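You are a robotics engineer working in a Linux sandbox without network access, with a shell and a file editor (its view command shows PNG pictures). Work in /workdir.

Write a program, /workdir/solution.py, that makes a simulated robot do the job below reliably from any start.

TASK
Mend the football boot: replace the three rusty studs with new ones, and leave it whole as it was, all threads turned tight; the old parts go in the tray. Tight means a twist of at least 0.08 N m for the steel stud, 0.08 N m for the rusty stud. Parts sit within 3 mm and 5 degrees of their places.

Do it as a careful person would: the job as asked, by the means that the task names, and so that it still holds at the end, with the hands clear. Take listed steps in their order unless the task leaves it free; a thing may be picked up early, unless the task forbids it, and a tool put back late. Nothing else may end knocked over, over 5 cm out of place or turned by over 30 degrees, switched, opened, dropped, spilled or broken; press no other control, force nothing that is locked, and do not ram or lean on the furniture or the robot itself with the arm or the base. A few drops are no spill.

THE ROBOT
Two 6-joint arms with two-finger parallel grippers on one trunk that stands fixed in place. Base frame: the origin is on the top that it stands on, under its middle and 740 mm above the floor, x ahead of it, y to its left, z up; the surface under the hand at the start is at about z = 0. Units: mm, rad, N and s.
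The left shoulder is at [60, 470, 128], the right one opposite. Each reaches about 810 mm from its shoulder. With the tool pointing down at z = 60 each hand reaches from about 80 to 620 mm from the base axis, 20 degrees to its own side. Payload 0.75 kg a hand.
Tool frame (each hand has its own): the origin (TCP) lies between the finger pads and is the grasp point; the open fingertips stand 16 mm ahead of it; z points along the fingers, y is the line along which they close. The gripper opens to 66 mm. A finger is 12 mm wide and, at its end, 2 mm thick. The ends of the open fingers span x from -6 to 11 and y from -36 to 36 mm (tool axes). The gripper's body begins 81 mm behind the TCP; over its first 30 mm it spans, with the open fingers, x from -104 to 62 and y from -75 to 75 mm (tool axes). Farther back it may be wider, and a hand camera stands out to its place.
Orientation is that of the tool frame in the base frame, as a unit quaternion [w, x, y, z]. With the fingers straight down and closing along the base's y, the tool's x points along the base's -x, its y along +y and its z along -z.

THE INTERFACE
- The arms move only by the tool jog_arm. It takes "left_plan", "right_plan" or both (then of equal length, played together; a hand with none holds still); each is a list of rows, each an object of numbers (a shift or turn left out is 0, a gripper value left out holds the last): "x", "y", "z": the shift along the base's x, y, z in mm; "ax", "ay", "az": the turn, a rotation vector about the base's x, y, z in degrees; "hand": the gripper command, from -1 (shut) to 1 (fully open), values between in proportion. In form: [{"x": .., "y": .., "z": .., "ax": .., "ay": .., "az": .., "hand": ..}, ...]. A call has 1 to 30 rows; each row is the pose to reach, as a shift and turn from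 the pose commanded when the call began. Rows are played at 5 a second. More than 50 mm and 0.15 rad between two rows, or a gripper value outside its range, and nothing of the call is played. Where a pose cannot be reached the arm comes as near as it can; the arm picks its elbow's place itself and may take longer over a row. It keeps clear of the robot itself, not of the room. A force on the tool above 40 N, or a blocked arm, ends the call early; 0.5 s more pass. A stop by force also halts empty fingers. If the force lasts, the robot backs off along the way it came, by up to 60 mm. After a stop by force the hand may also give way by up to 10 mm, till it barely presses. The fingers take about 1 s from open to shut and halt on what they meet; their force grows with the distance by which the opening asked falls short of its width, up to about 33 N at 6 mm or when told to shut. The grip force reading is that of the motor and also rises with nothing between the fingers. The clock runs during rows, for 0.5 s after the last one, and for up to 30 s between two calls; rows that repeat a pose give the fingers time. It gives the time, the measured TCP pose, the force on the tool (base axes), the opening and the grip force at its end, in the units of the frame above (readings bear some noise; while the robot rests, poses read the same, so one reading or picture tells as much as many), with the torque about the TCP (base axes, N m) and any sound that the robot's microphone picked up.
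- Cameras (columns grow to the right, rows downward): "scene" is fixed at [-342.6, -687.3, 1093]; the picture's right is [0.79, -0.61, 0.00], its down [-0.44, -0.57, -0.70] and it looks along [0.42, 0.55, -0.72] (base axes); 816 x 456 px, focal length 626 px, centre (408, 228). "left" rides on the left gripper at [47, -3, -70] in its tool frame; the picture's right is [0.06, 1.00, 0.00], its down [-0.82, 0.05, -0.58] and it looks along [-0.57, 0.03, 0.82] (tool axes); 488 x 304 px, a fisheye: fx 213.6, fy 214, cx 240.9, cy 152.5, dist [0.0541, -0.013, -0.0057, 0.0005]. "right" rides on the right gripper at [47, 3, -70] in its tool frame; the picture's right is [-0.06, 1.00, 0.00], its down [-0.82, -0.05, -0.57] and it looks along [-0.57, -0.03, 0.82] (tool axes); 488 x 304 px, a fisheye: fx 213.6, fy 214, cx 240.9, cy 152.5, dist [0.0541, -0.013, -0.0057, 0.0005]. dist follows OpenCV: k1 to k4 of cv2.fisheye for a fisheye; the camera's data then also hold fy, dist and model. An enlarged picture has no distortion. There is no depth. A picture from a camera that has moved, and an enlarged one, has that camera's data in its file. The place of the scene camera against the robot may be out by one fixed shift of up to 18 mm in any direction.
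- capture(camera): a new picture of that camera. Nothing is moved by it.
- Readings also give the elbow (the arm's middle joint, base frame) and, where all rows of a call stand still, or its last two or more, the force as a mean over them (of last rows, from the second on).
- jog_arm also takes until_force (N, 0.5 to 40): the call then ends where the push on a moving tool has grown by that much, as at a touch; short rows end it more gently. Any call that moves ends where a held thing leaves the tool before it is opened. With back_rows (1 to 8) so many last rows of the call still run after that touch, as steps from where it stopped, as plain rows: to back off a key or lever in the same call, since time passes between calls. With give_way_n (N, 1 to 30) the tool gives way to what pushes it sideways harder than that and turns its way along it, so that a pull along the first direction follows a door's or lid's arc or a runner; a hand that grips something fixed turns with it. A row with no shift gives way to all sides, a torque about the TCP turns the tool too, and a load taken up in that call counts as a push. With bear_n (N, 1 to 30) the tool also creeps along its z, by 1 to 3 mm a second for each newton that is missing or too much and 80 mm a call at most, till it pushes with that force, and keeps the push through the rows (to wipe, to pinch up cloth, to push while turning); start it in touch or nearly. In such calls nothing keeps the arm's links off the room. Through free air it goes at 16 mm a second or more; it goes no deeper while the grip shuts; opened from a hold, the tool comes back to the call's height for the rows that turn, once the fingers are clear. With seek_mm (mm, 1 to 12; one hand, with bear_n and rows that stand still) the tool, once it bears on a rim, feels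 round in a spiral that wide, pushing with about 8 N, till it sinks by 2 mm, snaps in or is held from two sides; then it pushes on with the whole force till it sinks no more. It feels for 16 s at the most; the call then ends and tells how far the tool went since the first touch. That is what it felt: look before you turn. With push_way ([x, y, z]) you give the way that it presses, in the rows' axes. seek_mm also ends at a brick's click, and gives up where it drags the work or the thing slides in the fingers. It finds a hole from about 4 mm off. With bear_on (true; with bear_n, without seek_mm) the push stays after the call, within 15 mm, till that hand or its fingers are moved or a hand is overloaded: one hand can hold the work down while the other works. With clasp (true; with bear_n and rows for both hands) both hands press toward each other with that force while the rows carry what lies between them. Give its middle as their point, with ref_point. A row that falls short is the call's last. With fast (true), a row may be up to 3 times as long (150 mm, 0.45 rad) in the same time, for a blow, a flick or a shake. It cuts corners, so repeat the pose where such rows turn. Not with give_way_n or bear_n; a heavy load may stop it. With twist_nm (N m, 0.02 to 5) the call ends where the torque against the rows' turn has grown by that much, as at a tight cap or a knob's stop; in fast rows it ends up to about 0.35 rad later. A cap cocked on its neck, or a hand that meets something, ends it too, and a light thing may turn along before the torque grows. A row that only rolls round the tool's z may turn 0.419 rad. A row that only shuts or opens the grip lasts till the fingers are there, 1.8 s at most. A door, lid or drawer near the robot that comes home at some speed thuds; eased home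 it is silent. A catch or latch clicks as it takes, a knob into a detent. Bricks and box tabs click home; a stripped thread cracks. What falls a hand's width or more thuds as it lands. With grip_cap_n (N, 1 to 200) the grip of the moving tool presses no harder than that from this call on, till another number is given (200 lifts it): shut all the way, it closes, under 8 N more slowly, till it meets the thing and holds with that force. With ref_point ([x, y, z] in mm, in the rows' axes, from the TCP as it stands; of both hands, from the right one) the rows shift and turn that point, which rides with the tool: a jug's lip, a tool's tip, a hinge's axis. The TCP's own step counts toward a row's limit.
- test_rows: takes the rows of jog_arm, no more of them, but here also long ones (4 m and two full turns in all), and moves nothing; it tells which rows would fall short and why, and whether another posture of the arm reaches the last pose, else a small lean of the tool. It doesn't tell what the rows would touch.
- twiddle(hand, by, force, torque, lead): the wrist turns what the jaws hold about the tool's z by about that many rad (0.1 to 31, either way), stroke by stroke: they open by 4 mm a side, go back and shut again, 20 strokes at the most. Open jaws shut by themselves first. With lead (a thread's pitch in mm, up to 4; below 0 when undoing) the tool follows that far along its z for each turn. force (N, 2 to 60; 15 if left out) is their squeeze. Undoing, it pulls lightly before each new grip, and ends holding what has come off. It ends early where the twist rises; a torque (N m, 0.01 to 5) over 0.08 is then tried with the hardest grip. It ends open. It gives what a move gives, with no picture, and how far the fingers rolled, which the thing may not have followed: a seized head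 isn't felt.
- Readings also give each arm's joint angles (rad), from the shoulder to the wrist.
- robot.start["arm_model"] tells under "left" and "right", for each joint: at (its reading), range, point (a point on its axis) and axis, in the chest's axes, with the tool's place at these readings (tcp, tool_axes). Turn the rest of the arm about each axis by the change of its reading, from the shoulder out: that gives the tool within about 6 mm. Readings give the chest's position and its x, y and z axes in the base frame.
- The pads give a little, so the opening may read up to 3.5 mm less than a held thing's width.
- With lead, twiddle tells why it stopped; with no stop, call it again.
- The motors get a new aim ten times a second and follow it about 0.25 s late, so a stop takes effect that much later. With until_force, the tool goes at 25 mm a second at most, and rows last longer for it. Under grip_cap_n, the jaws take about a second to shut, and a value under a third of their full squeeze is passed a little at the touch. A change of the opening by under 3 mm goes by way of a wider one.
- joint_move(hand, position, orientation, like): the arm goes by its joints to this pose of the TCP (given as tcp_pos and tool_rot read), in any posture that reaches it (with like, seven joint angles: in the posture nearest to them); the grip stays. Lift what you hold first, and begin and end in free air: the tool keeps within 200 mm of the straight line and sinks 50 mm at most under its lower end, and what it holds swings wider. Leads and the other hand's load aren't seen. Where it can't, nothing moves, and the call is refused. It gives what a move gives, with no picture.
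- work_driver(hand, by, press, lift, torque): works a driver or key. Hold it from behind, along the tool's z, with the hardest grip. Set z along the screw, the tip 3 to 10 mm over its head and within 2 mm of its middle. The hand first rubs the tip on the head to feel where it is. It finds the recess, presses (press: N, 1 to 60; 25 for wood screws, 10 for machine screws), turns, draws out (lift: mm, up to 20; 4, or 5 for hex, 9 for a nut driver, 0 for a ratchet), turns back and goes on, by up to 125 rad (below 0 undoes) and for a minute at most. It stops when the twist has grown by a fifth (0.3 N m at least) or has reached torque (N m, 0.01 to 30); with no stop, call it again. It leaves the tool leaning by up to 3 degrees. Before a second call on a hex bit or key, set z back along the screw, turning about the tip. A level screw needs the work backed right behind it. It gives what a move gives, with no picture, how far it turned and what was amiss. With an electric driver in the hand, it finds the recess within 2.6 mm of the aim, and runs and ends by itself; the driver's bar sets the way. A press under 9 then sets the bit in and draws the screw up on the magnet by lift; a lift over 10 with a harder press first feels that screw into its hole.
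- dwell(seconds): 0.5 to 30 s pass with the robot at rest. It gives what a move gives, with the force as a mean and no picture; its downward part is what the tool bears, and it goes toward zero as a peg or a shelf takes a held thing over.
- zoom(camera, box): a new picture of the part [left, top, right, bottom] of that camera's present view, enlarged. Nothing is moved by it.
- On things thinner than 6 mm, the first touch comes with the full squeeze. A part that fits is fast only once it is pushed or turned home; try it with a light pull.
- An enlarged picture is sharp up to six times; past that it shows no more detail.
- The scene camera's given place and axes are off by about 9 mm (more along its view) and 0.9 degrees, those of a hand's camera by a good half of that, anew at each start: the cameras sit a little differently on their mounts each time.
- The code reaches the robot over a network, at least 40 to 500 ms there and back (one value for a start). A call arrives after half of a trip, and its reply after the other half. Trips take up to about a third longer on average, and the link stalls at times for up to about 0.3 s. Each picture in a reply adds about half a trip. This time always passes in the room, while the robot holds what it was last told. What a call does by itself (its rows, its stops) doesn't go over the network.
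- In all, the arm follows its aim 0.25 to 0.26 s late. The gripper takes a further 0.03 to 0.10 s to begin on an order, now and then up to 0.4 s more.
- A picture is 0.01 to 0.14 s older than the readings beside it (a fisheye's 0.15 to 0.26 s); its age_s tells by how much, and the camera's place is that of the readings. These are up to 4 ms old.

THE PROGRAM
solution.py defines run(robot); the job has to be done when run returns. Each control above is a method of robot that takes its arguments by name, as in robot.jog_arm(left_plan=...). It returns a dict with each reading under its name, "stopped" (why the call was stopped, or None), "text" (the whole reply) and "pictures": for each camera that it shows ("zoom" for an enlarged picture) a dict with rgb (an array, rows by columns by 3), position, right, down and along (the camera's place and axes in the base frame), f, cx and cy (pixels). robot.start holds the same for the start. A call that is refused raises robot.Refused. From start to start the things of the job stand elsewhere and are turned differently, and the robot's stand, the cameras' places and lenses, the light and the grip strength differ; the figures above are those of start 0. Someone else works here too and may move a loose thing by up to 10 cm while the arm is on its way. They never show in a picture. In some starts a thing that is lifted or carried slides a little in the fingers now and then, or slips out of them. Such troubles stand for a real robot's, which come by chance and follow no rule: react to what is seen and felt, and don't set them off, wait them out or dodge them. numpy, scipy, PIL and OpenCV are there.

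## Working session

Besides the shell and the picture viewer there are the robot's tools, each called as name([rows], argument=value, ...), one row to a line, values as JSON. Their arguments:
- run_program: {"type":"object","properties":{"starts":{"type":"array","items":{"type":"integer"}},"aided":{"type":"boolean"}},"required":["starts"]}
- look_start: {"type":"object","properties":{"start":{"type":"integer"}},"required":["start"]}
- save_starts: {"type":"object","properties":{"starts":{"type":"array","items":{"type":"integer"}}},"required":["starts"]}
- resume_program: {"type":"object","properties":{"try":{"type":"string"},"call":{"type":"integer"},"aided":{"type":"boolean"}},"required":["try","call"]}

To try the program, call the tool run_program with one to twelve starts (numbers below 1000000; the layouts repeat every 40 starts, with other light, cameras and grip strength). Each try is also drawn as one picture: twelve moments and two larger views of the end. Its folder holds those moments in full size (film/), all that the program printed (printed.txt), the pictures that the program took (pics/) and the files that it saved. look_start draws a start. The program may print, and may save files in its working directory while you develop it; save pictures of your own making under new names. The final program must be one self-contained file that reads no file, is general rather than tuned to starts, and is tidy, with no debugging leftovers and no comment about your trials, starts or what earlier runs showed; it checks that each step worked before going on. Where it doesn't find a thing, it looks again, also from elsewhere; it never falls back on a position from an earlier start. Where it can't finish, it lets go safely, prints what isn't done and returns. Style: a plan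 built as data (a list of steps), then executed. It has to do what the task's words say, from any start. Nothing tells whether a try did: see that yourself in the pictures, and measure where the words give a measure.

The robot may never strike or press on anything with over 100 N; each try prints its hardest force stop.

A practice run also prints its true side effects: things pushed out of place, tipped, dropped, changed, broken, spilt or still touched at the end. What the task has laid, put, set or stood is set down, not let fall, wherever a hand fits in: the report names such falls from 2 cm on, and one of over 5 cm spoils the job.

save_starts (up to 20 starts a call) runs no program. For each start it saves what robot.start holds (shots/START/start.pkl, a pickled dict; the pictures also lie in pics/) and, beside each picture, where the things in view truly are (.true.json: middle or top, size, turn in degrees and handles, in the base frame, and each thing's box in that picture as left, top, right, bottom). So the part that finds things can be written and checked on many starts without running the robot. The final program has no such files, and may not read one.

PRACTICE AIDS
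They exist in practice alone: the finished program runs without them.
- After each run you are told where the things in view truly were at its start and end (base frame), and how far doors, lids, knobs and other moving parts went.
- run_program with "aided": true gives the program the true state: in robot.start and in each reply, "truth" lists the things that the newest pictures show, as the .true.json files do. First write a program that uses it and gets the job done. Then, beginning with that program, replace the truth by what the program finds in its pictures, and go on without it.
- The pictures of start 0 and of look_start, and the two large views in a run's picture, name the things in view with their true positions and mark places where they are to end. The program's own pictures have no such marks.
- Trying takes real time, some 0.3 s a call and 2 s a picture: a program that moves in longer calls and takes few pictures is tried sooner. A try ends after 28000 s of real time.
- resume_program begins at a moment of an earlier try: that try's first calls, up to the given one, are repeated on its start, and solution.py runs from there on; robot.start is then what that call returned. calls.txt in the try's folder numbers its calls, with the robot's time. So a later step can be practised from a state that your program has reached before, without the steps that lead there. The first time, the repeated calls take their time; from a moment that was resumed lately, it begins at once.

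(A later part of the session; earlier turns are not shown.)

```bash
cd /workdir && cat k_50*.py
```

```text
# ---------------------------------------------------------------------------------------------
# Recognising things in pictures.
# ---------------------------------------------------------------------------------------------

CELL = 2.5
GRID = np.stack(np.meshgrid(np.arange(-80, 680, CELL), np.arange(-620, 520, CELL), indexing="ij"), axis=-1)


def from_above(shot, image, height, unseen=0.0):
    """Lays a one-channel image of the shot onto the table's grid, at this height."""
    local = apply(inv(shot.camera), np.concatenate([GRID, np.full(GRID.shape[:2] + (1,), height)], axis=-1))
    at = shot.pixels(local)
    flat = np.clip(at - 0.5, -9, 9999).astype(np.float32)
    laid = cv2.remap(image.astype(np.float32), flat[..., 0], flat[..., 1], cv2.INTER_LINEAR)
    return np.where(shot.sees(at) & (local[..., 2] > 0), laid, unseen).astype(np.float32)


def best_places(evidence, outline, yaws, rim=10.0):
    """For each yaw, where a flat shape has the most evidence inside it and the least around it; best first."""
    half = int((norm(outline).max() + rim) / CELL) + 2
    places = []
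    for yaw in yaws:
        inside = np.zeros((2 * half + 1, 2 * half + 1), np.uint8)
        corners = outline @ turn([0, 0, yaw])[:2, :2].T / CELL + half
        cv2.fillPoly(inside, [np.round(corners[:, ::-1] * 16).astype(np.int32)], 1, shift=4)
        ring = (cv2.distanceTransform(1 - inside, cv2.DIST_L2, 5) <= rim / CELL) & (inside == 0)
        score = cv2.filter2D(evidence, -1, inside / inside.sum() - ring / ring.sum(), borderType=cv2.BORDER_CONSTANT)
        cell = np.unravel_index(score.argmax(), score.shape)
        places.append((score[cell], on_table(*GRID[cell], yaw)))
    return sorted(places, key=lambda place: -place[0])


def fit_boot(shot, boot, tight, bare, spread=(3, 3, 3, 1, 1, 1), search=10.0):
    """Where the picture shows the boot to be, starting within about `search` mm of the frame `boot`.

    Returns its frame, the share of its outline that lies on edges, and the covariance of the camera's pose against it.
    """
    eye = shot.camera[:3, 3]
    pivot, pixel = pose(place=eye), (eye[2] - SOLE_TOP + 30) / shot.focal[0]

    def frame_of(x):
        return pivot @ small_pose(x) @ inv(pivot) @ boot

    x, share, covariance = fit_outline(shot, lambda frame: boot_outline(shot, frame, tight, bare),
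                                       lambda x: inv(shot.camera) @ frame_of(x), np.zeros(6), spread,
                                       np.maximum(search / pixel / np.array([1, 2, 4, 8, 16]), 2))
    return frame_of(x), share, covariance


def search_boot(shot):
    """Like fit_boot, wherever the boot is: its sole is white, with darker things all around."""
    white = cv2.GaussianBlur(shot.rgb.min(axis=2).astype(np.float32), (0, 0), 1.0)
    dark, light = np.percentile(white[shot.hidden == 0], [40, 96])
    evidence = from_above(shot, ramp(white, dark, light + 1) - 0.4, SOLE_TOP - 2)
    best = best_places(evidence, SOLE_UPPER[:, :2], range(0, 360, 5))[0][1]
    fits = [fit_boot(shot, best @ pose(turn([0, 0, yaw])), (), (), (15, 15, 15, 3, 3, 4), 18) for yaw in (0, 180)]
    return fit_boot(shot, max(fits, key=lambda fit: fit[1])[0], range(len(SOCKETS)), (), (12, 12, 12, 3, 3, 3))


def redness(shot, points):
    """How much redder than blue the picture is at these points, as a log ratio; nan if they are hidden."""
    at = shot.project(points)
    if not shot.sees(at).all():
        return np.nan
    red, _, blue = np.log(np.median(shot.colours(at[None])[0], axis=0) + 5)
    return red - blue


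# -- things on the table, which is green

def tints(colours):
    """How green, how warm and how light colours are, as log ratios."""
    red, green, blue = np.moveaxis(np.log(colours + 5.0), -1, 0)
    return green - (red + blue) / 2, red - blue, (red + green + blue) / 3


def ramp(values, low, high):
    return np.clip((values - low) / (high - low), 0, 1).astype(np.float32)


class Paints:
    """For each pixel of a shot, from 0 to 1, how much it looks like the table, wood, the red tray and so on."""

    def __init__(self, shot, table_tint, blur=1.0):
        """The table's tint as this camera last saw it, if it did, serves where too little of the table shows."""
        green, warm, light = tint = tints(cv2.GaussianBlur(shot.rgb.astype(np.float32), (0, 0), blur))
        bare = (green > 0.1) & (np.abs(warm) < 0.4) & (light > 3.8) & (shot.hidden == 0)
        if table_tint is None and bare.sum() < 200:
            bare = shot.hidden == 0
        if table_tint is None or bare.mean() > 0.15:
            bare &= green > np.median(green[bare]) - 0.04
            table_tint = [np.median(values[bare]) for values in tint]
        else:
            bare &= False

        def beyond_table(values):
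            small = [cv2.resize(image.astype(np.float32), (61, 61), interpolation=cv2.INTER_AREA)
                     for image in (bare * values, bare)]
            local = cv2.GaussianBlur(small[0], (0, 0), 5) / (cv2.GaussianBlur(small[1], (0, 0), 5) + 0.02)
            return values - cv2.resize(local, values.shape[::-1])

        green, warm, light = (beyond_table(values - usual) for values, usual in zip(tint, table_tint))
        self.table_tint = table_tint
        self.red = ramp(warm, 0.3, 0.7) * ramp(-green, 0.35, 0.5)
        self.wood = ramp(warm, 0.25, 0.5) * ramp(green, -0.25, -0.18)
        self.rust = ramp(warm, 0.3, 0.6) * ramp(-green, 0.18, 0.25) * (1 - self.red)
        self.table = ramp(green, -0.085, -0.025) * ramp(-np.abs(warm), -0.4, -0.25) * ramp(light, -1.1, -0.7)
        self.grey = ramp(-green, 0.025, 0.085) * ramp(-np.abs(warm), -0.5, -0.3) * ramp(light, -0.9, -0.5)


def box_corners(half, rounding, heights):
    return np.array([[x * (half[0] - rounding), y * (half[1] - rounding), 0] + point for x in (-1, 1) for y in (-1, 1)
                     for point in rings([[rounding, height] for height in heights], 12 if rounding else 1)])


def warmer_inside(colours):
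    warm = tints(colours)[1]
    return (warm[:, :-4] - warm[:, 4:]) / 0.15


def redder_inside(colours):
    return -log_step(colours[..., 0]) / 0.15


# For each box: its half sizes, the corners of what shows clearly of it, and how that stands out.
BOXES = {"tray": (TRAY_HALF, box_corners(TRAY_HALF, 12, (0, 2 * TRAY_HALF[2])), warmer_inside),
         "block": (BLOCK_HALF, box_corners(BLOCK_HALF, 0, (2 * BLOCK_HALF[2],)), redder_inside)}


def find_box(shot, paint, half, corners, measure):
    """How sure it is, from 0 to 1, that a box of this paint shows, and its frame."""
    outline = half[:2] * [[1, 1], [1, -1], [-1, -1], [-1, 1]]
    score, guess = best_places(from_above(shot, paint, 1.5 * half[2]), outline, range(0, 180, 10))[0]
    if score < 0.3:
        return 0.0, None
    pixel = norm(shot.camera[:3, 3] - guess[:3, 3]) / shot.focal[0]
    x, share, _ = fit_outline(shot, lambda frame: [(*hull_outline(shot, frame, corners, 4), measure)],
                              lambda x: inv(shot.camera) @ guess @ pose(turn([0, 0, x[3]]), x[:3]),
                              np.zeros(4), [10, 10, 1.5, 8], np.maximum(np.array([12, 6, 3, 2]) / pixel, 2),
                              within=max(1.0, 0.8 / pixel))
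    return score * share, guess @ pose(turn([0, 0, x[3]]), x[:3])


def find_leaflet(shots, paints):
    """The frame of the leaflet, at the middle of its front foot with x to its back; None if none shows."""
    along, up = np.meshgrid(np.linspace(-0.94, 0.94, 9), np.linspace(0.04, 0.96, 6))
    edge = np.linspace(-0.94, 0.94, 16)
    samples = [np.c_[along.ravel(), up.ravel()], np.c_[edge, np.full(16, 0.025)], np.c_[edge, np.full(16, -0.03)],
               np.c_[np.repeat([-1.05, 1.05], 6), np.tile(np.linspace(0.05, 0.6, 6), 2)]]
    weights = np.concatenate([np.full(len(part), weight / len(part)) for part, weight in zip(samples, (1, 1, -1, -0.5))])
    along, up = np.vstack(samples).T
    points = np.c_[0 * up, along * LEAFLET_WIDTH / 2, up * LEAFLET_LENGTH] @ turn([0, LEAFLET_LEAN, 0]).T

    def frames(x):
        return pose(about(2, np.radians(x[:, 2])), np.c_[x[:, :2], 0 * x[:, 0]])

    def scores(x):
        total, seen = 0, 0
        for shot, paint in zip(shots, paints):
            local = apply(inv(shot.camera) @ frames(x), points)
            at = shot.pixels(local)
            visible = shot.sees(at) & (local[..., 2] > 0)
            at = np.clip(at, 0, shot.size - 1).astype(int)
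            total = total + visible * (paint.grey - paint.table)[at[..., 1], at[..., 0]]
            seen = seen + visible
        return total / (seen + 0.3) @ weights

    chance = np.random.default_rng(0)
    x = chance.uniform([220, -520, -40], [640, 520, 40], (3000, 3))
    for spread in (24, 16, 10, 6, 4, 2):
        best = x[np.argsort(-scores(x))[:20]]
        x = np.vstack([best, np.repeat(best, 25, axis=0) + spread * chance.normal(size=(500, 3)) * [0.6, 1.5, 0.2]])
    score = scores(x)
    return frames(x)[score.argmax()] if score.max() > 1.2 else None


# -- studs

RESTING_TILTS = (0, 38, 90, 114)     # on its shank, on shank and knurl, on its knurl, on its cone


def resting(place, yaw, tilt):
    """The frame of a stud that rests on a level surface with its middle over this place."""
    axes = turn([0, 0, yaw]) @ turn([0, tilt, 0])
    lowest = np.min(STUD_BODY @ axes[2])
    return pose(axes, np.asarray(place) - STUD_MIDDLE * axes[:, 2] * [1, 1, 0] - lowest * UP)


def stud_spots(shot, paints):
    """The pixels at which a patch of steel or rust of about a stud's size shows, and whether it is rust."""
    spots = []
    for paint, rusty in ((paints.grey, False), (paints.rust, True)):
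        patches = cv2.morphologyEx(((paint > 0.5) & (shot.hidden == 0)).astype(np.uint8), cv2.MORPH_OPEN,
                                   cv2.getStructuringElement(cv2.MORPH_ELLIPSE, (5, 5)))
        _, labels, stats, middles = cv2.connectedComponentsWithStats(patches)
        for label, middle in enumerate(middles[1:] + 0.5, 1):
            local = apply(inv(shot.camera), shot.on_level(middle, STUD_MIDDLE))
            area = stats[label, 4] * local[2] ** 3 / norm(local) / np.prod(shot.focal)
            if not 70 < area < 1400:
                continue
            parts = [middle]
            if area > 520:     # perhaps several studs that touch
                parts += list(kmeans(np.argwhere(labels == label)[:, ::-1] + 0.5, 2 + int(area > 850), 3, seed=0)[0])
            for part in parts:
                ring = shot.project(shot.on_level(part, STUD_MIDDLE) + rings([[22, 0]], 24))
                ring = ring[shot.sees(ring)].astype(int)
                if np.sum((paints.table + paints.wood + paints.red)[ring[:, 1], ring[:, 0]]) > 11:
                    spots.append((part, rusty))
    return spots


def hole_shows(shot, socket):
    """Whether the dark hole of a socket shows; `socket` is the middle of its top."""
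    hole, boss = (shot.project(socket + rings(rims, 12)) for rims in ([[0, -2], [1.2, -2], [2.4, -2]], [[7, 0]]))
    return shot.colours(hole[None])[..., 0].min() < 0.5 * np.percentile(shot.colours(boss[None])[..., 0], 75)


def sole_spots(shot, paints, boot):
    """The places at which the smooth sole is rough with edges, and whether there is rust; the roughest first."""
    smooth = np.zeros_like(shot.hidden)
    cv2.fillPoly(smooth, [shot.project(apply(boot, SOLE_UPPER - 4 * SOLE_OUTWARD)).astype(np.int32)], 1)
    smooth[shot.hidden > 0] = 0
    mm = shot.focal[0] / (shot.camera[2, 3] - SOLE_TOP)
    light = np.log(cv2.GaussianBlur(shot.rgb.min(axis=2).astype(np.float32), (0, 0), 0.6 * mm) + 12)
    disc = cv2.getStructuringElement(cv2.MORPH_ELLIPSE, (int(26 * mm) | 1,) * 2)
    rough, rust = (cv2.filter2D(smooth * image, -1, disc / disc.sum())
                   for image in (ramp(mm * np.hypot(*np.gradient(light)), 0.015, 0.04), paints.rust))
    while rough.max() > 0.3:
        row, column = np.unravel_index(rough.argmax(), rough.shape)
        cv2.circle(rough, (int(column), int(row)), int(16 * mm), 0, -1)
        yield shot.on_level([column + 0.5, row + 0.5], SOLE_TOP + 11), rust[row, column] > 0.1


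def fit_stud(shot, stud, axes, spread, search=2.0, with_shank=True):
    """Fits a stud's frame to the picture, starting within about `search` mm of it.

    `spread` is how far it may be shifted along and turned about these axes.
    Returns the frame and the share of its outline that lies on edges.
    """
    middle = pose(axes, apply(stud, STUD_MIDDLE * UP))
    pixel = norm(shot.camera[:3, 3] - middle[:3, 3]) / shot.focal[0]

    def frame_of(x):
        return middle @ small_pose(x) @ inv(middle) @ stud

    x, share, _ = fit_outline(shot, lambda frame: stud_outline(shot, frame, 1.0, with_shank),
                              lambda x: inv(shot.camera) @ frame_of(x), np.zeros(6), spread,
                              np.maximum(np.array([search, search / 2, 0.7, 0.6]) / pixel, 2), within=max(1.0, 0.3 / pixel))
    return frame_of(x), share


class StudSearch:
    """Tells how well a stud's edges and colour match a shot, for many shifts across the picture at once."""

    PIXELS_A_MM = 2.5
    BODY, AROUND = rings([[1.5, 25], [3, 20], [5, 14], [6, 9]], 8), 2.0

    def __init__(self, shot, paint, near):
        self.shot = shot
        self.scale = self.PIXELS_A_MM * norm(shot.camera[:3, 3] - near) / shot.focal[0]

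        def scaled(image):
            return cv2.resize(image.astype(np.float32), None, fx=self.scale, fy=self.scale, interpolation=cv2.INTER_AREA)

        down, right = np.gradient(2 * np.log(cv2.GaussianBlur(scaled(shot.rgb), (0, 0), 0.9) + 12), axis=(0, 1))
        edges = [ramp(contrast(right * np.cos(a) + down * np.sin(a)), 0.2, 1.3) for a in np.arange(8) * np.pi / 8]
        maps = np.where(scaled(shot.hidden) > 0, 0.4, edges + [scaled(paint), 1 - scaled(paint)])
        self.maps = np.pad(maps, ((0, 0), (1, 1), (1, 1)), constant_values=0.4)

    def best(self, stud, within):
        """The best score, from 0 to 1, of this frame shifted by up to so many mm, and the stud's middle's pixel then."""
        shot, frame = self.shot, inv(self.shot.camera) @ stud
        points, normals = (np.concatenate(part) for part in list(zip(*stud_outline(shot, frame)))[:2])
        rim, outward = hull_outline(shot, frame, STUD_BODY, 3)
        parts = [(shot.pixels(apply(frame, points)), np.round(np.arctan2(*normals.T[::-1]) / np.pi * 8) % 8, 0.6),
                 (shot.pixels(apply(frame, self.BODY)), 8, 0.2),
                 (shot.pixels(apply(frame, rim)) + outward * self.AROUND * self.PIXELS_A_MM / self.scale, 9, 0.2)]
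        steps = np.arange(-int(within * self.PIXELS_A_MM), within * self.PIXELS_A_MM)
        shifts = np.stack(np.meshgrid(steps, steps), axis=-1).reshape(-1, 2).astype(int)
        shifts, score = shifts[norm(shifts) <= steps[-1]], 0
        for at, layer, weight in parts:
            cell = np.clip((at * self.scale + 1).astype(int) + shifts[:, None], 0, np.array(self.maps.shape[:0:-1]) - 1)
            score = score + weight * self.maps[np.int_(layer), cell[..., 1], cell[..., 0]].mean(axis=1)
        return score.max(), shot.project(apply(stud, STUD_MIDDLE * UP)) + shifts[score.argmax()] / self.scale


def find_stud(shot, paint, guesses, within, axes=np.eye(3), spread=(3, 3, 3, 0.3, 0.3, 8), plane=UP):
    """Which of these frames, shifted by up to so many mm in a plane, shows a stud: how sure that is, and the frame."""
    search = StudSearch(shot, paint, guesses[0][:3, 3])
    found = sorted(((*search.best(guess, within), guess) for guess in guesses), key=lambda entry: -entry[0])
    fits, tried = [], []
    for _, pixel, guess in found:
        if len(fits) < 4 and all(angle(guess[:3, 2], axis) > 12 for axis in tried):
            tried.append(guess[:3, 2])
            to_middle, ray = apply(guess, STUD_MIDDLE * UP) - shot.camera[:3, 3], shot.rays(pixel)
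            across = ray if plane is None else plane
            frame, share = fit_stud(shot, shifted(guess, ray * (to_middle @ across) / (ray @ across) - to_middle), axes, spread)
            fits.append(((share + search.best(frame, 0.8)[0]) / 2, frame))
    return max(fits, key=lambda fit: fit[0])


def all_restings(place):
    return [resting(place, yaw, tilt) for tilt in RESTING_TILTS for yaw in range(0, 360, 10 if tilt else 360)]
```

```bash
cd /workdir && cat k_60*.py
```

```text
# ---------------------------------------------------------------------------------------------
# Moving about and looking around.
# ---------------------------------------------------------------------------------------------

SURE = 0.66      # the least score at which a stud counts as seen


class Lookout:
    """The two arms and what is known of the table. One arm is out at a time, the other one waits aside."""

    def __init__(self, robot):
        self.arms = [Arm(robot, "right"), Arm(robot, "left")]
        self.room = Room([arm.chain.shoulder for arm in self.arms])
        self.out = list(self.arms)
        self.sureness = {"tray": 0.0, "block": 0.0}
        self.seen_in_tray = 0

    # -- moving

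    def travel(self, arm, joints):
        """Takes an arm to these joint angles through free air."""
        for other in [other for other in self.out if other is not arm]:
            self.park(other)
        self.out = [arm]
        self.go(arm, joints)

    def go(self, arm, joints):
        stops = self.room.way(arm, joints)
        if stops is None:
            raise NoWay(f"the {arm.name} arm finds no free way")
        path = [q for a, b in zip(stops, stops[1:]) for q in np.linspace(a, b, arm.rows_between(a, b) + 1)[1:]]
        if not arm.follow(path):
            raise Trouble(f"the {arm.name} arm was stopped: {arm.stopped}")

    def park(self, arm):
        self.go(arm, arm.parked)
        self.out = [other for other in self.out if other is not arm]

    def viewpoint(self, arm, target, eyes, costs=0.0, without=None):
        """The cheapest joint angles that put the camera at one of `eyes`, with the target clear of the fingers."""
        axes = axes_along(target - eyes)[:, None] @ AROUND[::2, :3, :3] @ turn([0, 19 if arm.hold is None else 10, 0])
        joints = arm.joints_for(pose(axes, eyes[:, None] - axes @ arm.mount[:3, 3]))
        cost = norm((joints - arm.joints) * [0.3, 0.3, 0.3, 0.3, 0.3, 0.15]) + 0.5 * np.abs(joints[..., 3])
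        cost = np.where(arm.chain.slack(joints) > 0.08, cost + np.reshape(costs, (-1, 1)), np.inf)
        if self.room.surveyed and target[2] < SOLE_TOP:
            cost[~self.room.in_sight(eyes, target, without)] = np.inf
        joints, cost = joints.reshape(-1, 6), cost.ravel()
        order = np.argsort(cost)[:np.isfinite(cost).sum()]
        for first in range(0, len(order), 100):
            some = order[first:first + 100]
            free = some[self.room.clearance(arm, joints[some], FULL_OPENING, load=arm.hold) > 15]
            if len(free):
                return joints[free[0]]
        return None

    def look_from(self, arm, target, eye, without=None):
        """Aims an arm's camera at the target, from `eye` or as near to it as it gets."""
        shifts = np.stack(np.meshgrid(*[np.arange(-135, 136, 45)] * 2, [0, 25, 50]), axis=-1).reshape(-1, 3)
        joints = self.viewpoint(arm, np.asarray(target, float), np.add(eye, shifts), norm(shifts) / 40, without)
        try:
            if joints is not None:
                self.travel(arm, joints)
        except NoWay:
            return False
        return joints is not None

    # -- the boot, which also shows each arm what its readings are off by

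    def fix(self, arm, points=SOLE_UPPER):
        """Looks at these points of the boot and corrects the arm's idea of where it is.

        Returns the shot, and where the boot then lies by that arm's reckoning.
        """
        room = self.room
        tight = [stud.socket for stud in room.studs if stud.tight]
        if room.surveyed:
            shot = arm.look_at(apply(room.boot, points))
            found, share, covariance = fit_boot(shot, room.boot, tight, room.bare_sockets())
            for x, y in ((6, 0), (-6, 0), (0, 6), (0, -6)) if share < 0.75 else ():
                guess = shifted(room.boot, shot.camera[:3, :3] @ [x, y, 0])
                found, share, covariance = max((found, share, covariance), fit_boot(shot, guess, tight, room.bare_sockets()),
                                               key=lambda fit: fit[1])
        else:
            shot = arm.look_at(apply(room.boot, points), 25)
            found, share, covariance = search_boot(shot)
        eye = inv(found) @ shot.camera
        DBG('fix', arm, shot, eye @ inv(arm.mount), share, covariance, tight, room)
        if share < 0.65:
            return None, None
        arm.fixes.append((arm.read, eye, covariance))
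        arm.error = least_squares(arm.misfit, arm.error, loss="soft_l1", args=(room.boot,)).x
        shot.camera = arm.tool @ arm.mount
        return shot, shot.camera @ inv(eye)

    def ready(self):
        for arm in self.arms:
            arm.take_aim()
            arm.grip(FULL_OPENING)
            self.park(arm)
        for arm in self.arms:
            for x, y in ((None, None), (330, 380), (250, 300), (380, 470)):
                if x is not None:
                    self.look_from(arm, [x, -arm.chain.sign * y, 0], [x, -arm.chain.sign * y, 385])
                if arm.calibrate_camera():
                    break
            else:
                raise Trouble(f"the {arm.name} camera did not make out its fingers")

    def find_boot(self):
        arm = self.arms[0]
        for x, y in ((220, 0), (280, -60), (160, -60), (240, 120), (240, -200)):
            if not self.look_from(arm, [x + 10, y + 20, SOLE_TOP], [x, y - 70, 420]):
                continue
            found, share, _ = search_boot(arm.picture([94, 2, 394, 302]))
            if share > 0.7:
                self.room.boot = on_table(*apply(found, SOLE_TOP * UP)[:2], yaw_of(found))
                return
        raise Trouble("the boot was not found")

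    def learn_arms(self):
        """Views the boot from several sides with each arm, and settles where it is and what is rusty."""
        room, reds = self.room, []
        room.studs = [Stud(room.standing_in(k, 0), False, k) for k in range(len(SOCKETS))]
        middle = apply(room.boot, [0, 0, SOLE_TOP])
        for arm in self.arms:
            for x, y in ((0, 60), (-110, 110), (90, 130), (-20, 200), (0, -20), (60, 60), (-60, 40)):
                if len(arm.fixes) < 4 and self.look_from(arm, middle, np.r_[middle[:2] + [x, -arm.chain.sign * y], 385]):
                    shot, boot = self.fix(arm)
                    if shot is not None:
                        reds.append([redness(shot, apply(boot, seat(k) + rings([[2, 21]], 8))) for k in range(len(SOCKETS))])
            if len(arm.fixes) < 2:
                raise Trouble(f"the {arm.name} camera did not make out the boot")
        count = len(Arm.ERROR_SPREAD)
        x = np.r_[self.arms[0].error, self.arms[1].error, room.boot[:2, 3], yaw_of(room.boot)]
        x = least_squares(lambda x: np.concatenate([arm.misfit(x[k * count:(k + 1) * count], on_table(*x[-3:]))
                                                    for k, arm in enumerate(self.arms)]), x, loss="soft_l1").x
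        self.arms[0].error, self.arms[1].error, room.boot = x[:count], x[count:-3], on_table(*x[-3:])
        red = np.nanmedian(reds, axis=0)
        room.studs = [Stud(room.standing_in(k, 0), red[k] > np.nanmin(red) + 0.5, k) for k in range(len(SOCKETS))]

    # -- the table

    def stud_near(self, place, within):
        near = [stud for stud in self.room.studs if norm(place - stud.middle) < within]
        return min(near, key=lambda stud: norm(place - stud.middle), default=None)

    def close_look(self, arm, middle, rusty, within, guesses, plane=UP, known=()):
        """Enlarges a place; how sure it is that a stud rests within so many mm of it, and that stud's frame."""
        shot = arm.look_at(around(middle, within + 20), 0)
        shot.hide_things([*self.room.in_front_of(middle), *known])
        if not shot.sees(shot.project(middle), 20):
            return 0.0, None
        paints = Paints(shot, arm.table_tint, 1.5)
        sure, frame = find_stud(shot, paints.rust if rusty else paints.grey, guesses, within, plane=plane)
        DBG('stud', arm, shot, sure, frame)
        return sure, frame

    def wide_look(self, arm):
        shot = arm.picture([114, 0, 374, 260])
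        shot.hide_things(self.room.in_front_of(np.zeros(3)))
        paints = Paints(shot, arm.table_tint)
        arm.table_tint = paints.table_tint
        DBG('wide', arm, shot, self.room)
        return shot, paints

    def scan(self, arm):
        """Takes in the tray, the block and the loose studs that the camera has before it."""
        room = self.room
        shot, paints = self.wide_look(arm)
        for name, paint, enough in (("tray", paints.red, 0.55), ("block", paints.wood, 0.75)):
            sure, frame = find_box(shot, paint, *BOXES[name])
            DBG('box', arm, name, '%.2f' % sure, frame is not None and frame[:3, 3])
            if sure > max(self.sureness[name], 0.25) and self.sureness[name] < enough or name == "tray" and sure > enough:
                self.sureness[name] = sure
                setattr(room, name, on_table(*frame[:2, 3], yaw_of(frame)))
                if name == "tray":
                    room.studs = [stud for stud in room.studs if not stud.in_tray]
        self.note_studs(arm, shot, paints)
        self.seen_in_tray = max(self.seen_in_tray, sum(stud.in_tray and stud.rusty for stud in room.studs))
        return shot, paints

    def note_studs(self, arm, shot, paints):
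        """Looks closely wherever a stud seems to have come or gone."""
        room, eye, spots = self.room, shot.camera[:3, 3], []
        for pixel, rusty in stud_spots(shot, paints):
            place = shot.on_level(pixel, STUD_MIDDLE + room.level(shot.on_level(pixel, 25)))
            if angle(eye - place, UP) < 40 and not lies_over(place, room.boot @ PLATE, PLATE_HALF):
                spots.append((place, rusty))
        for stud in [stud for stud in room.studs if stud.middle[2] < SOLE_TOP]:
            in_view = shot.sees(shot.project(stud.middle + rings([[18, 0]], 8)), 8).all() and angle(eye - stud.middle, UP) < 30
            if in_view and room.in_sight(eye[None], stud.middle, stud)[0]:
                if all(norm(place - stud.middle) > 14 for place, _ in spots):
                    spots.append((stud.middle, stud.rusty))
                    room.studs.remove(stud)
        for place, rusty in spots:
            if self.stud_near(place, 9) is None:
                sure, frame = self.close_look(arm, place, rusty, 8, all_restings(np.r_[place[:2], room.level(place)]))
                if sure > SURE:
                    stud = self.stud_near(apply(frame, STUD_MIDDLE * UP), 15.5)
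                    if stud is None:
                        stud = Stud(frame, rusty)
                        room.studs.append(stud)
                    stud.frame, stud.in_tray = frame, room.in_tray(place)

    def scan_sole(self, arm):
        """Takes in studs that have fallen onto the sole or into a socket."""
        room = self.room
        shot, boot = self.fix(arm)
        if shot is None:
            return
        unsure = [k for k in room.bare_sockets() if not hole_shows(shot, apply(boot, [*SOCKETS[k], SOCKET_TOP]))]
        known = [apply(boot, BOSS + seat(k)) for k in range(len(SOCKETS)) if k not in unsure]
        known += [apply(stud.frame, STUD_HEAD) for stud in room.studs if stud.middle[2] > SOLE_TOP]
        shot.hide_things([*known, apply(boot, STRAP_BODY)])
        for place, rusty in sole_spots(shot, Paints(shot, arm.table_tint), boot):
            sockets = {k: room.standing_in(k, boot=boot) for k in unsure if norm(apply(boot, seat(k)) - place) < 20}
            if self.stud_near(place, 15) is None:
                guesses = all_restings(np.r_[place[:2], SOLE_TOP]) + list(sockets.values())
                sure, frame = self.close_look(arm, place, rusty, 12, guesses, known=known)
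                if sure > SURE and self.stud_near(apply(frame, STUD_MIDDLE * UP), 15.5) is None:
                    stud = Stud(frame, rusty)
                    for k, standing in sockets.items():
                        if norm(stud.middle - apply(standing, STUD_MIDDLE * UP)) < 7 and angle(frame[:3, 2], UP) < 15:
                            stud.frame, stud.socket = room.standing_in(k), k
                    room.studs.append(stud)

    def look_down_at(self, arm, place, height):
        """Scans the table, or the sole, around a place from this far above it, if the arm gets a view of it."""
        on_sole = place[2] >= SOLE_TOP
        place = place if on_sole else place * [1, 1, 0]
        there = self.look_from(arm, place if on_sole else place + 40 * UP, place + height * UP)
        if there:
            if arm.stud is None:
                arm.grip(FULL_OPENING)
            (self.scan_sole if on_sole else self.scan)(arm)
        return there

    def tray_is_there(self, arm):
        """Whether what shows of the tray's place is red, and what shows of its surroundings is not."""
        shot, paints = self.wide_look(arm)
        flat = np.stack(np.meshgrid(*[np.linspace(-1.6, 1.6, 33)] * 2), axis=-1).reshape(-1, 2)
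        local = apply(inv(shot.camera) @ self.room.tray, np.c_[flat * TRAY_HALF[:2], np.full(len(flat), 2 * TRAY_HALF[2])])
        at = shot.pixels(local)
        shown = shot.sees(at) & (local[:, 2] > 0)
        column, row = at[shown].astype(int).T
        red, extent = (paints.red + paints.rust)[row, column] > 0.5, np.abs(flat[shown]).max(axis=1)
        wrong = np.sum(~red[extent < 0.75]) + np.sum(red[extent > 1.3])
        DBG('traycheck', arm, np.sum(extent < 0.75), np.sum(~red[extent < 0.75]), np.sum(extent > 1.3), np.sum(red[extent > 1.3]))
        return wrong < 8

    def survey(self):
        """Looks over the whole table from above."""
        room, (x, y) = self.room, self.room.boot[:2, 3]
        right, left = self.arms
        views = []
        for arm, x, y in ((left, x - 110, 230), (left, x + 100, 230), (right, x + 100, y - 20), (right, x - 100, y - 20),
                          (right, 150, -230), (right, 340, -250), (right, 230, -420)):
            if self.look_from(arm, [x, y, 0], [x, y, 385]):
                views.append(self.scan(arm))
        room.leaflet = find_leaflet(*zip(*views))
        room.surveyed = True
```

```bash
cd /workdir && cat k_70*.py
```

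```text
# ---------------------------------------------------------------------------------------------
# Handling studs.
# ---------------------------------------------------------------------------------------------

class Hands(Lookout):

    def __init__(self, robot):
        super().__init__(robot)
        self.attempt = None              # the arm and the pose of its tool at which the present step grips or lets go
        self.last_seen = np.zeros(3)     # where to look first for what is missing

    def holds_stud(self, arm):
        return 15.0 < arm.opening < 19.8

    def shut_on(self, arm, stud):
        arm.grip(0)
        if not self.holds_stud(arm):
            DBG('at', arm, 'gripped', arm.tool)
            if arm.opening < 15.0:
                self.lose(stud)
            raise Trouble("the fingers missed the stud")

    def socket_fix(self, arm, socket):
        """Where the boot lies by the arm's reckoning, from a look at this socket and its surroundings."""
        _, boot = self.fix(arm, seat(socket) + rings([[85, 0]], 12))
        if boot is None:
            raise Trouble("the sole was not made out from near")
        return boot

    def see_held(self, arm, turned=False):
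        """Finds how the stud sits in the fingers. It may have slid; it only turns there when it is pushed."""
        tool, hold = arm.tool, arm.hold
        if not self.holds_stud(arm):
            raise Trouble("the stud has slipped out of the fingers")
        shot = arm.look_at(apply(tool, around(apply(hold, STUD_MIDDLE * UP), 22)), 0, hide_load=False)
        paints, band = Paints(shot, arm.table_tint, 1.5), pose(place=apply(hold, STUD_BAND * UP))
        guesses = [tool @ band @ pose(turn([0, slant, 0])) @ inv(band) @ hold for slant in (range(-30, 31, 5) if turned else [0])]
        sure, frame = find_stud(shot, paints.rust if arm.stud.rusty else paints.grey, guesses, 5, tool[:3, :3],
                                (3, 0.5, 3, 0.2, 6 if turned else 0.2, 0.2), None)
        DBG('held', arm, shot, sure, frame)
        if sure > 0.55:
            arm.hold = inv(tool) @ frame
        elif turned:
            raise Trouble("the stud in the fingers was not made out")
        else:
            self.see_held(arm, True)

    def see_loose(self, arm, stud):
        """The frame of a stud that the open fingers are about to take, by the arm's reckoning."""
        if stud.socket is not None:
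            return self.room.standing_in(stud.socket, boot=self.socket_fix(arm, stud.socket))
        middle = pose(place=stud.middle)
        guesses = [middle @ pose(turn([0, 0, yaw])) @ inv(middle) @ stud.frame for yaw in range(-20, 21, 10)]
        sure, frame = self.close_look(arm, stud.middle, stud.rusty, 12, guesses, None)
        if sure < SURE - 0.08:
            self.lose(stud)
            raise Trouble("a stud is not where it was")
        stud.frame = frame
        return frame

    def lose(self, stud):
        if stud in self.room.studs:
            self.room.studs.remove(stud)
        self.last_seen = stud.middle

    def lift_off(self, arm, stud, frame):
        """Tries the gripped stud with a light pull, and lifts it if it is free."""
        low = arm.tool
        arm.slide(shifted(low, 9 * UP), 3)
        DBG('at', arm, 'pulled', low)
        if arm.tool[2, 3] < low[2, 3] + 5 or not self.holds_stud(arm):
            arm.take_aim()
            return False
        self.room.studs.remove(stud)
        arm.stud, arm.hold = stud, inv(low) @ frame
        stud.socket, stud.threaded = None, False
        arm.slide(shifted(low, HOVER * UP), 10)
        self.see_held(arm)
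        return True

    def let_go(self, arm):
        """Opens the fingers without pushing the stud aside, and draws them back."""
        arm.take_aim()
        arm.grip(OPENING)
        arm.stud = arm.hold = None
        DBG('at', arm, 'released', arm.tool)
        arm.slide(backed_off(arm.tool), 10)

    def come_to_grip(self, arm, stud, tool, opening):
        """Sets the open fingers about a loose stud. Returns its frame by the arm's reckoning."""
        if stud not in self.room.studs:
            raise Trouble("a stud is not where it was")
        hold = inv(tool) @ stud.frame
        self.attempt = arm, tool
        arm.grip(opening)
        self.travel(arm, arm.joints_for(backed_off(tool)))
        tool = lined_up(tool, hold, self.see_loose(arm, stud))
        arm.slide(backed_off(tool, 22), 10)
        frame = self.see_loose(arm, stud)
        arm.ease_in(lined_up(tool, hold, frame))
        return frame

    def pick(self, arm, stud, slant):
        """Picks a loose stud off the table or out of a socket."""
        tool = cheapest(*reaches(self.room, arm, stud.frame, hold_at(slant)[None], stud))
        frame = self.come_to_grip(arm, stud, tool, OPENING)
        self.shut_on(arm, stud)
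        if not self.lift_off(arm, stud, frame):
            stud.threaded = stud.socket is not None
            raise Trouble("the stud did not come along")

    def drag(self, arm, stud, tool, move):
        """Pinches a stud that has no room for a good grip, and drags it into the open."""
        self.come_to_grip(arm, stud, tool, PINCH_OPENING)
        self.room.shunned.append(self.attempt)     # should the stud stay behind, the next pinch is another one
        self.lose(stud)
        low = arm.tool
        try:
            arm.grip(0, grip_cap_n=10)
            DBG('at', arm, 'pinched', low)
            if arm.opening > 4:
                self.last_seen = self.last_seen + move[:3]
                arm.slide(shifted(low, DRAG_HEIGHT * UP), 3)
                arm.slide(shifted(moved_by(low, move), DRAG_HEIGHT * UP), 5, until_force=15)
                DBG('at', arm, 'dragged', moved_by(low, move))
                arm.slide(shifted(arm.tool, (low[2, 3] - arm.tool[2, 3]) * UP), 3)
        finally:
            arm.take_aim()
            arm.grip(PINCH_OPENING, grip_cap_n=200)
        arm.slide(backed_off(arm.tool), 10)

    def stands_fast(self, arm):
        """Whether the held stud stays put when it is pushed down and to three sides."""
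        middle, places = arm.tool, []
        for push in rings([[4, -3]], 3):
            arm.slide(shifted(middle, push))
            places.append((arm.tool @ arm.hold)[:3, 3])
            if norm(np.ptp(places, axis=0)) > 1.8:
                break
        DBG('yield', arm, np.ptp(places, axis=0))
        return norm(np.ptp(places, axis=0)) <= 1.8

    def put_in(self, arm, socket):
        """Stands the held stud in a socket, on the start of its thread."""
        room, stud = self.room, arm.stud
        tool = cheapest(*reaches(room, arm, room.standing_in(socket), arm.hold[None]))
        self.attempt = arm, tool
        self.travel(arm, arm.joints_for(shifted(tool, HOVER * UP)))
        for attempt in range(4):
            for height in (14, 4):
                self.see_held(arm, attempt > 0 and height > 4)
                place = room.standing_in(socket, boot=self.socket_fix(arm, socket))
                tool = lined_up(arm.tool, arm.hold, shifted(place, height * UP))
                arm.slide(tool, 10)
            arm.settle(tool, 1.0, 4, arm.hold[:3, 3])
            DBG('at', arm, 'above', tool)
            arm.slide(shifted(tool, -6.5 * UP), 2)
            DBG('at', arm, 'pressed', shifted(tool, -4 * UP))
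            fast = self.stands_fast(arm)
            off = apply(inv(place), (arm.tool @ arm.hold)[:3, 3])
            DBG('off', arm, off)
            if fast and norm(off[:2]) < 4 and self.holds_stud(arm):
                stud.frame, stud.socket = room.standing_in(socket), socket
                room.studs.append(stud)
                return self.let_go(arm)
            arm.take_aim()
            arm.slide(shifted(arm.tool, HOVER * UP), 10)
        raise Trouble("the stud does not find the hole")

    def come_to_lay(self, arm, places):
        """Carries the held stud to just above the best of these places; returns the tool's pose with the stud down."""
        self.see_held(arm)
        tool = cheapest(*layings(self.room, arm, arm.hold, places))
        self.attempt = arm, tool
        self.travel(arm, arm.joints_for(shifted(tool, HOVER * UP)))
        return tool

    def set_down(self, arm, tool):
        """Lowers the held stud till it touches, lets go and looks where it has come to rest."""
        arm.slide(shifted(tool, 10 * UP), 10)
        for _ in range(3):
            arm.slide(shifted(tool, -8 * UP), 3, until_force=4)
            DBG('at', arm, 'laid', tool)
            if arm.tool[2, 3] < tool[2, 3] + 6:
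                break
        self.last_seen, self.attempt = (arm.tool @ arm.hold)[:3, 3], None
        self.let_go(arm)
        self.look_down_at(arm, self.last_seen, 260)

    def lay_in_tray(self, arm):
        room, before = self.room, self.seen_in_tray
        self.look_down_at(arm, room.tray[:3, 3], 330)
        tool = self.come_to_lay(arm, apply(room.tray, TRAY_PLACES))
        if not self.tray_is_there(arm):
            self.last_seen, room.tray, self.sureness["tray"] = room.tray[:3, 3], None, 0.0
            raise Trouble("the tray is not where it was")
        self.set_down(arm, tool)
        if self.seen_in_tray <= before:
            raise Trouble("the stud does not show in the tray")

    def lay_aside(self, arm):
        """Sets the held stud down on an open part of the table, to be gripped anew."""
        places = np.array([[x, -arm.chain.sign * y, 0] for x in range(120, 421, 50) for y in range(0, 401, 50)], float)
        self.set_down(arm, self.come_to_lay(arm, places[self.room.distance(places + STUD_MIDDLE * UP) > 45]))

    def come_to_turn(self, arm, socket, last_joint):
        """Sets the open fingers about a socket's stud, from straight above."""
        room = self.room
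        tool = turning_pose(arm, room.standing_in(socket, 0), last_joint)
        self.attempt = arm, tool
        arm.grip(OPENING)
        self.travel(arm, arm.joints_for(backed_off(tool)))
        tool = turning_pose(arm, room.standing_in(socket, 0, self.socket_fix(arm, socket)), last_joint)
        arm.slide(backed_off(tool, 22))
        arm.ease_in(tool)
        return tool

    def unscrew(self, arm, socket):
        """Turns a stud out and lifts it off."""
        stud = self.room.stud_in(socket)
        tool = self.come_to_turn(arm, socket, arm.chain.sign * STROKE / 2)
        sure_strokes, stud.tight = 6 * stud.tight, False
        for stroke in range(12):
            self.shut_on(arm, stud)
            arm.roll(-STROKE)
            if stroke >= sure_strokes and self.lift_off(arm, stud, lined_under(arm.tool, tool)):
                return
            arm.grip(OPENING)
            arm.roll(STROKE)
            arm.settle(tool, 1.5)
        raise Trouble("the stud does not come out")

    def height_of(self, arm, socket):
        """How far a stud stands out of its socket, as seen from near."""
        home = self.room.standing_in(socket, 0, self.socket_fix(arm, socket))
        shot = arm.look_at(apply(home, around(STUD_MIDDLE * UP, 24)), 0)
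        fits = [fit_stud(shot, shifted(home, height * UP), np.eye(3), (0.2, 0.2, 2, 0.1, 0.1, 0.1), with_shank=False)
                for height in (0, 2.5, 5)]
        frame, share = max(fits, key=lambda fit: fit[1])
        DBG('stud', arm, shot, share, frame)
        DBG('height', arm, apply(inv(home), frame[:3, 3]))
        return apply(inv(home), frame[:3, 3])[2] if share > 0.5 else np.nan

    def screw_in(self, arm, socket):
        """Turns a stud home and tight."""
        stud, start = self.room.stud_in(socket), -arm.chain.sign * STROKE / 2
        tool = self.come_to_turn(arm, socket, start)
        stud.threaded, seated = True, False
        for _ in range(14):
            self.shut_on(arm, stud)
            if seated:
                arm.roll(1.0, 0.1)
            else:
                arm.slide(shifted(arm.tool, -2 * UP))
                stopped = not arm.roll(STROKE, twist_nm=0.15)
            twist = -arm.moment @ arm.tool[:3, 2]
            DBG('rolled', arm, tool, twist)
            arm.take_aim()
            arm.grip(OPENING)
            if seated and twist > 0.13:
                break
            seated = not seated and (stopped or twist > 0.12)
            arm.roll(arm.chain.sign * (start - arm.joints[5]))
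            arm.settle(tool, 1.5)
        else:
            raise Trouble("the stud does not get tight")
        arm.slide(backed_off(arm.tool), 10)
        if not self.height_of(arm, socket) < 1.5:
            raise Trouble("the stud is not home")
        stud.tight, stud.frame = True, self.room.standing_in(socket, 0)


def lined_under(tool, turning):
    """The frame of a stud that stands loose in its socket under the turning tool."""
    return pose(place=np.r_[apply(tool, [0, 0, TIP])[:2], turning[2, 3] - TIP - TURNING_HEIGHT + THREAD_LENGTH])
```

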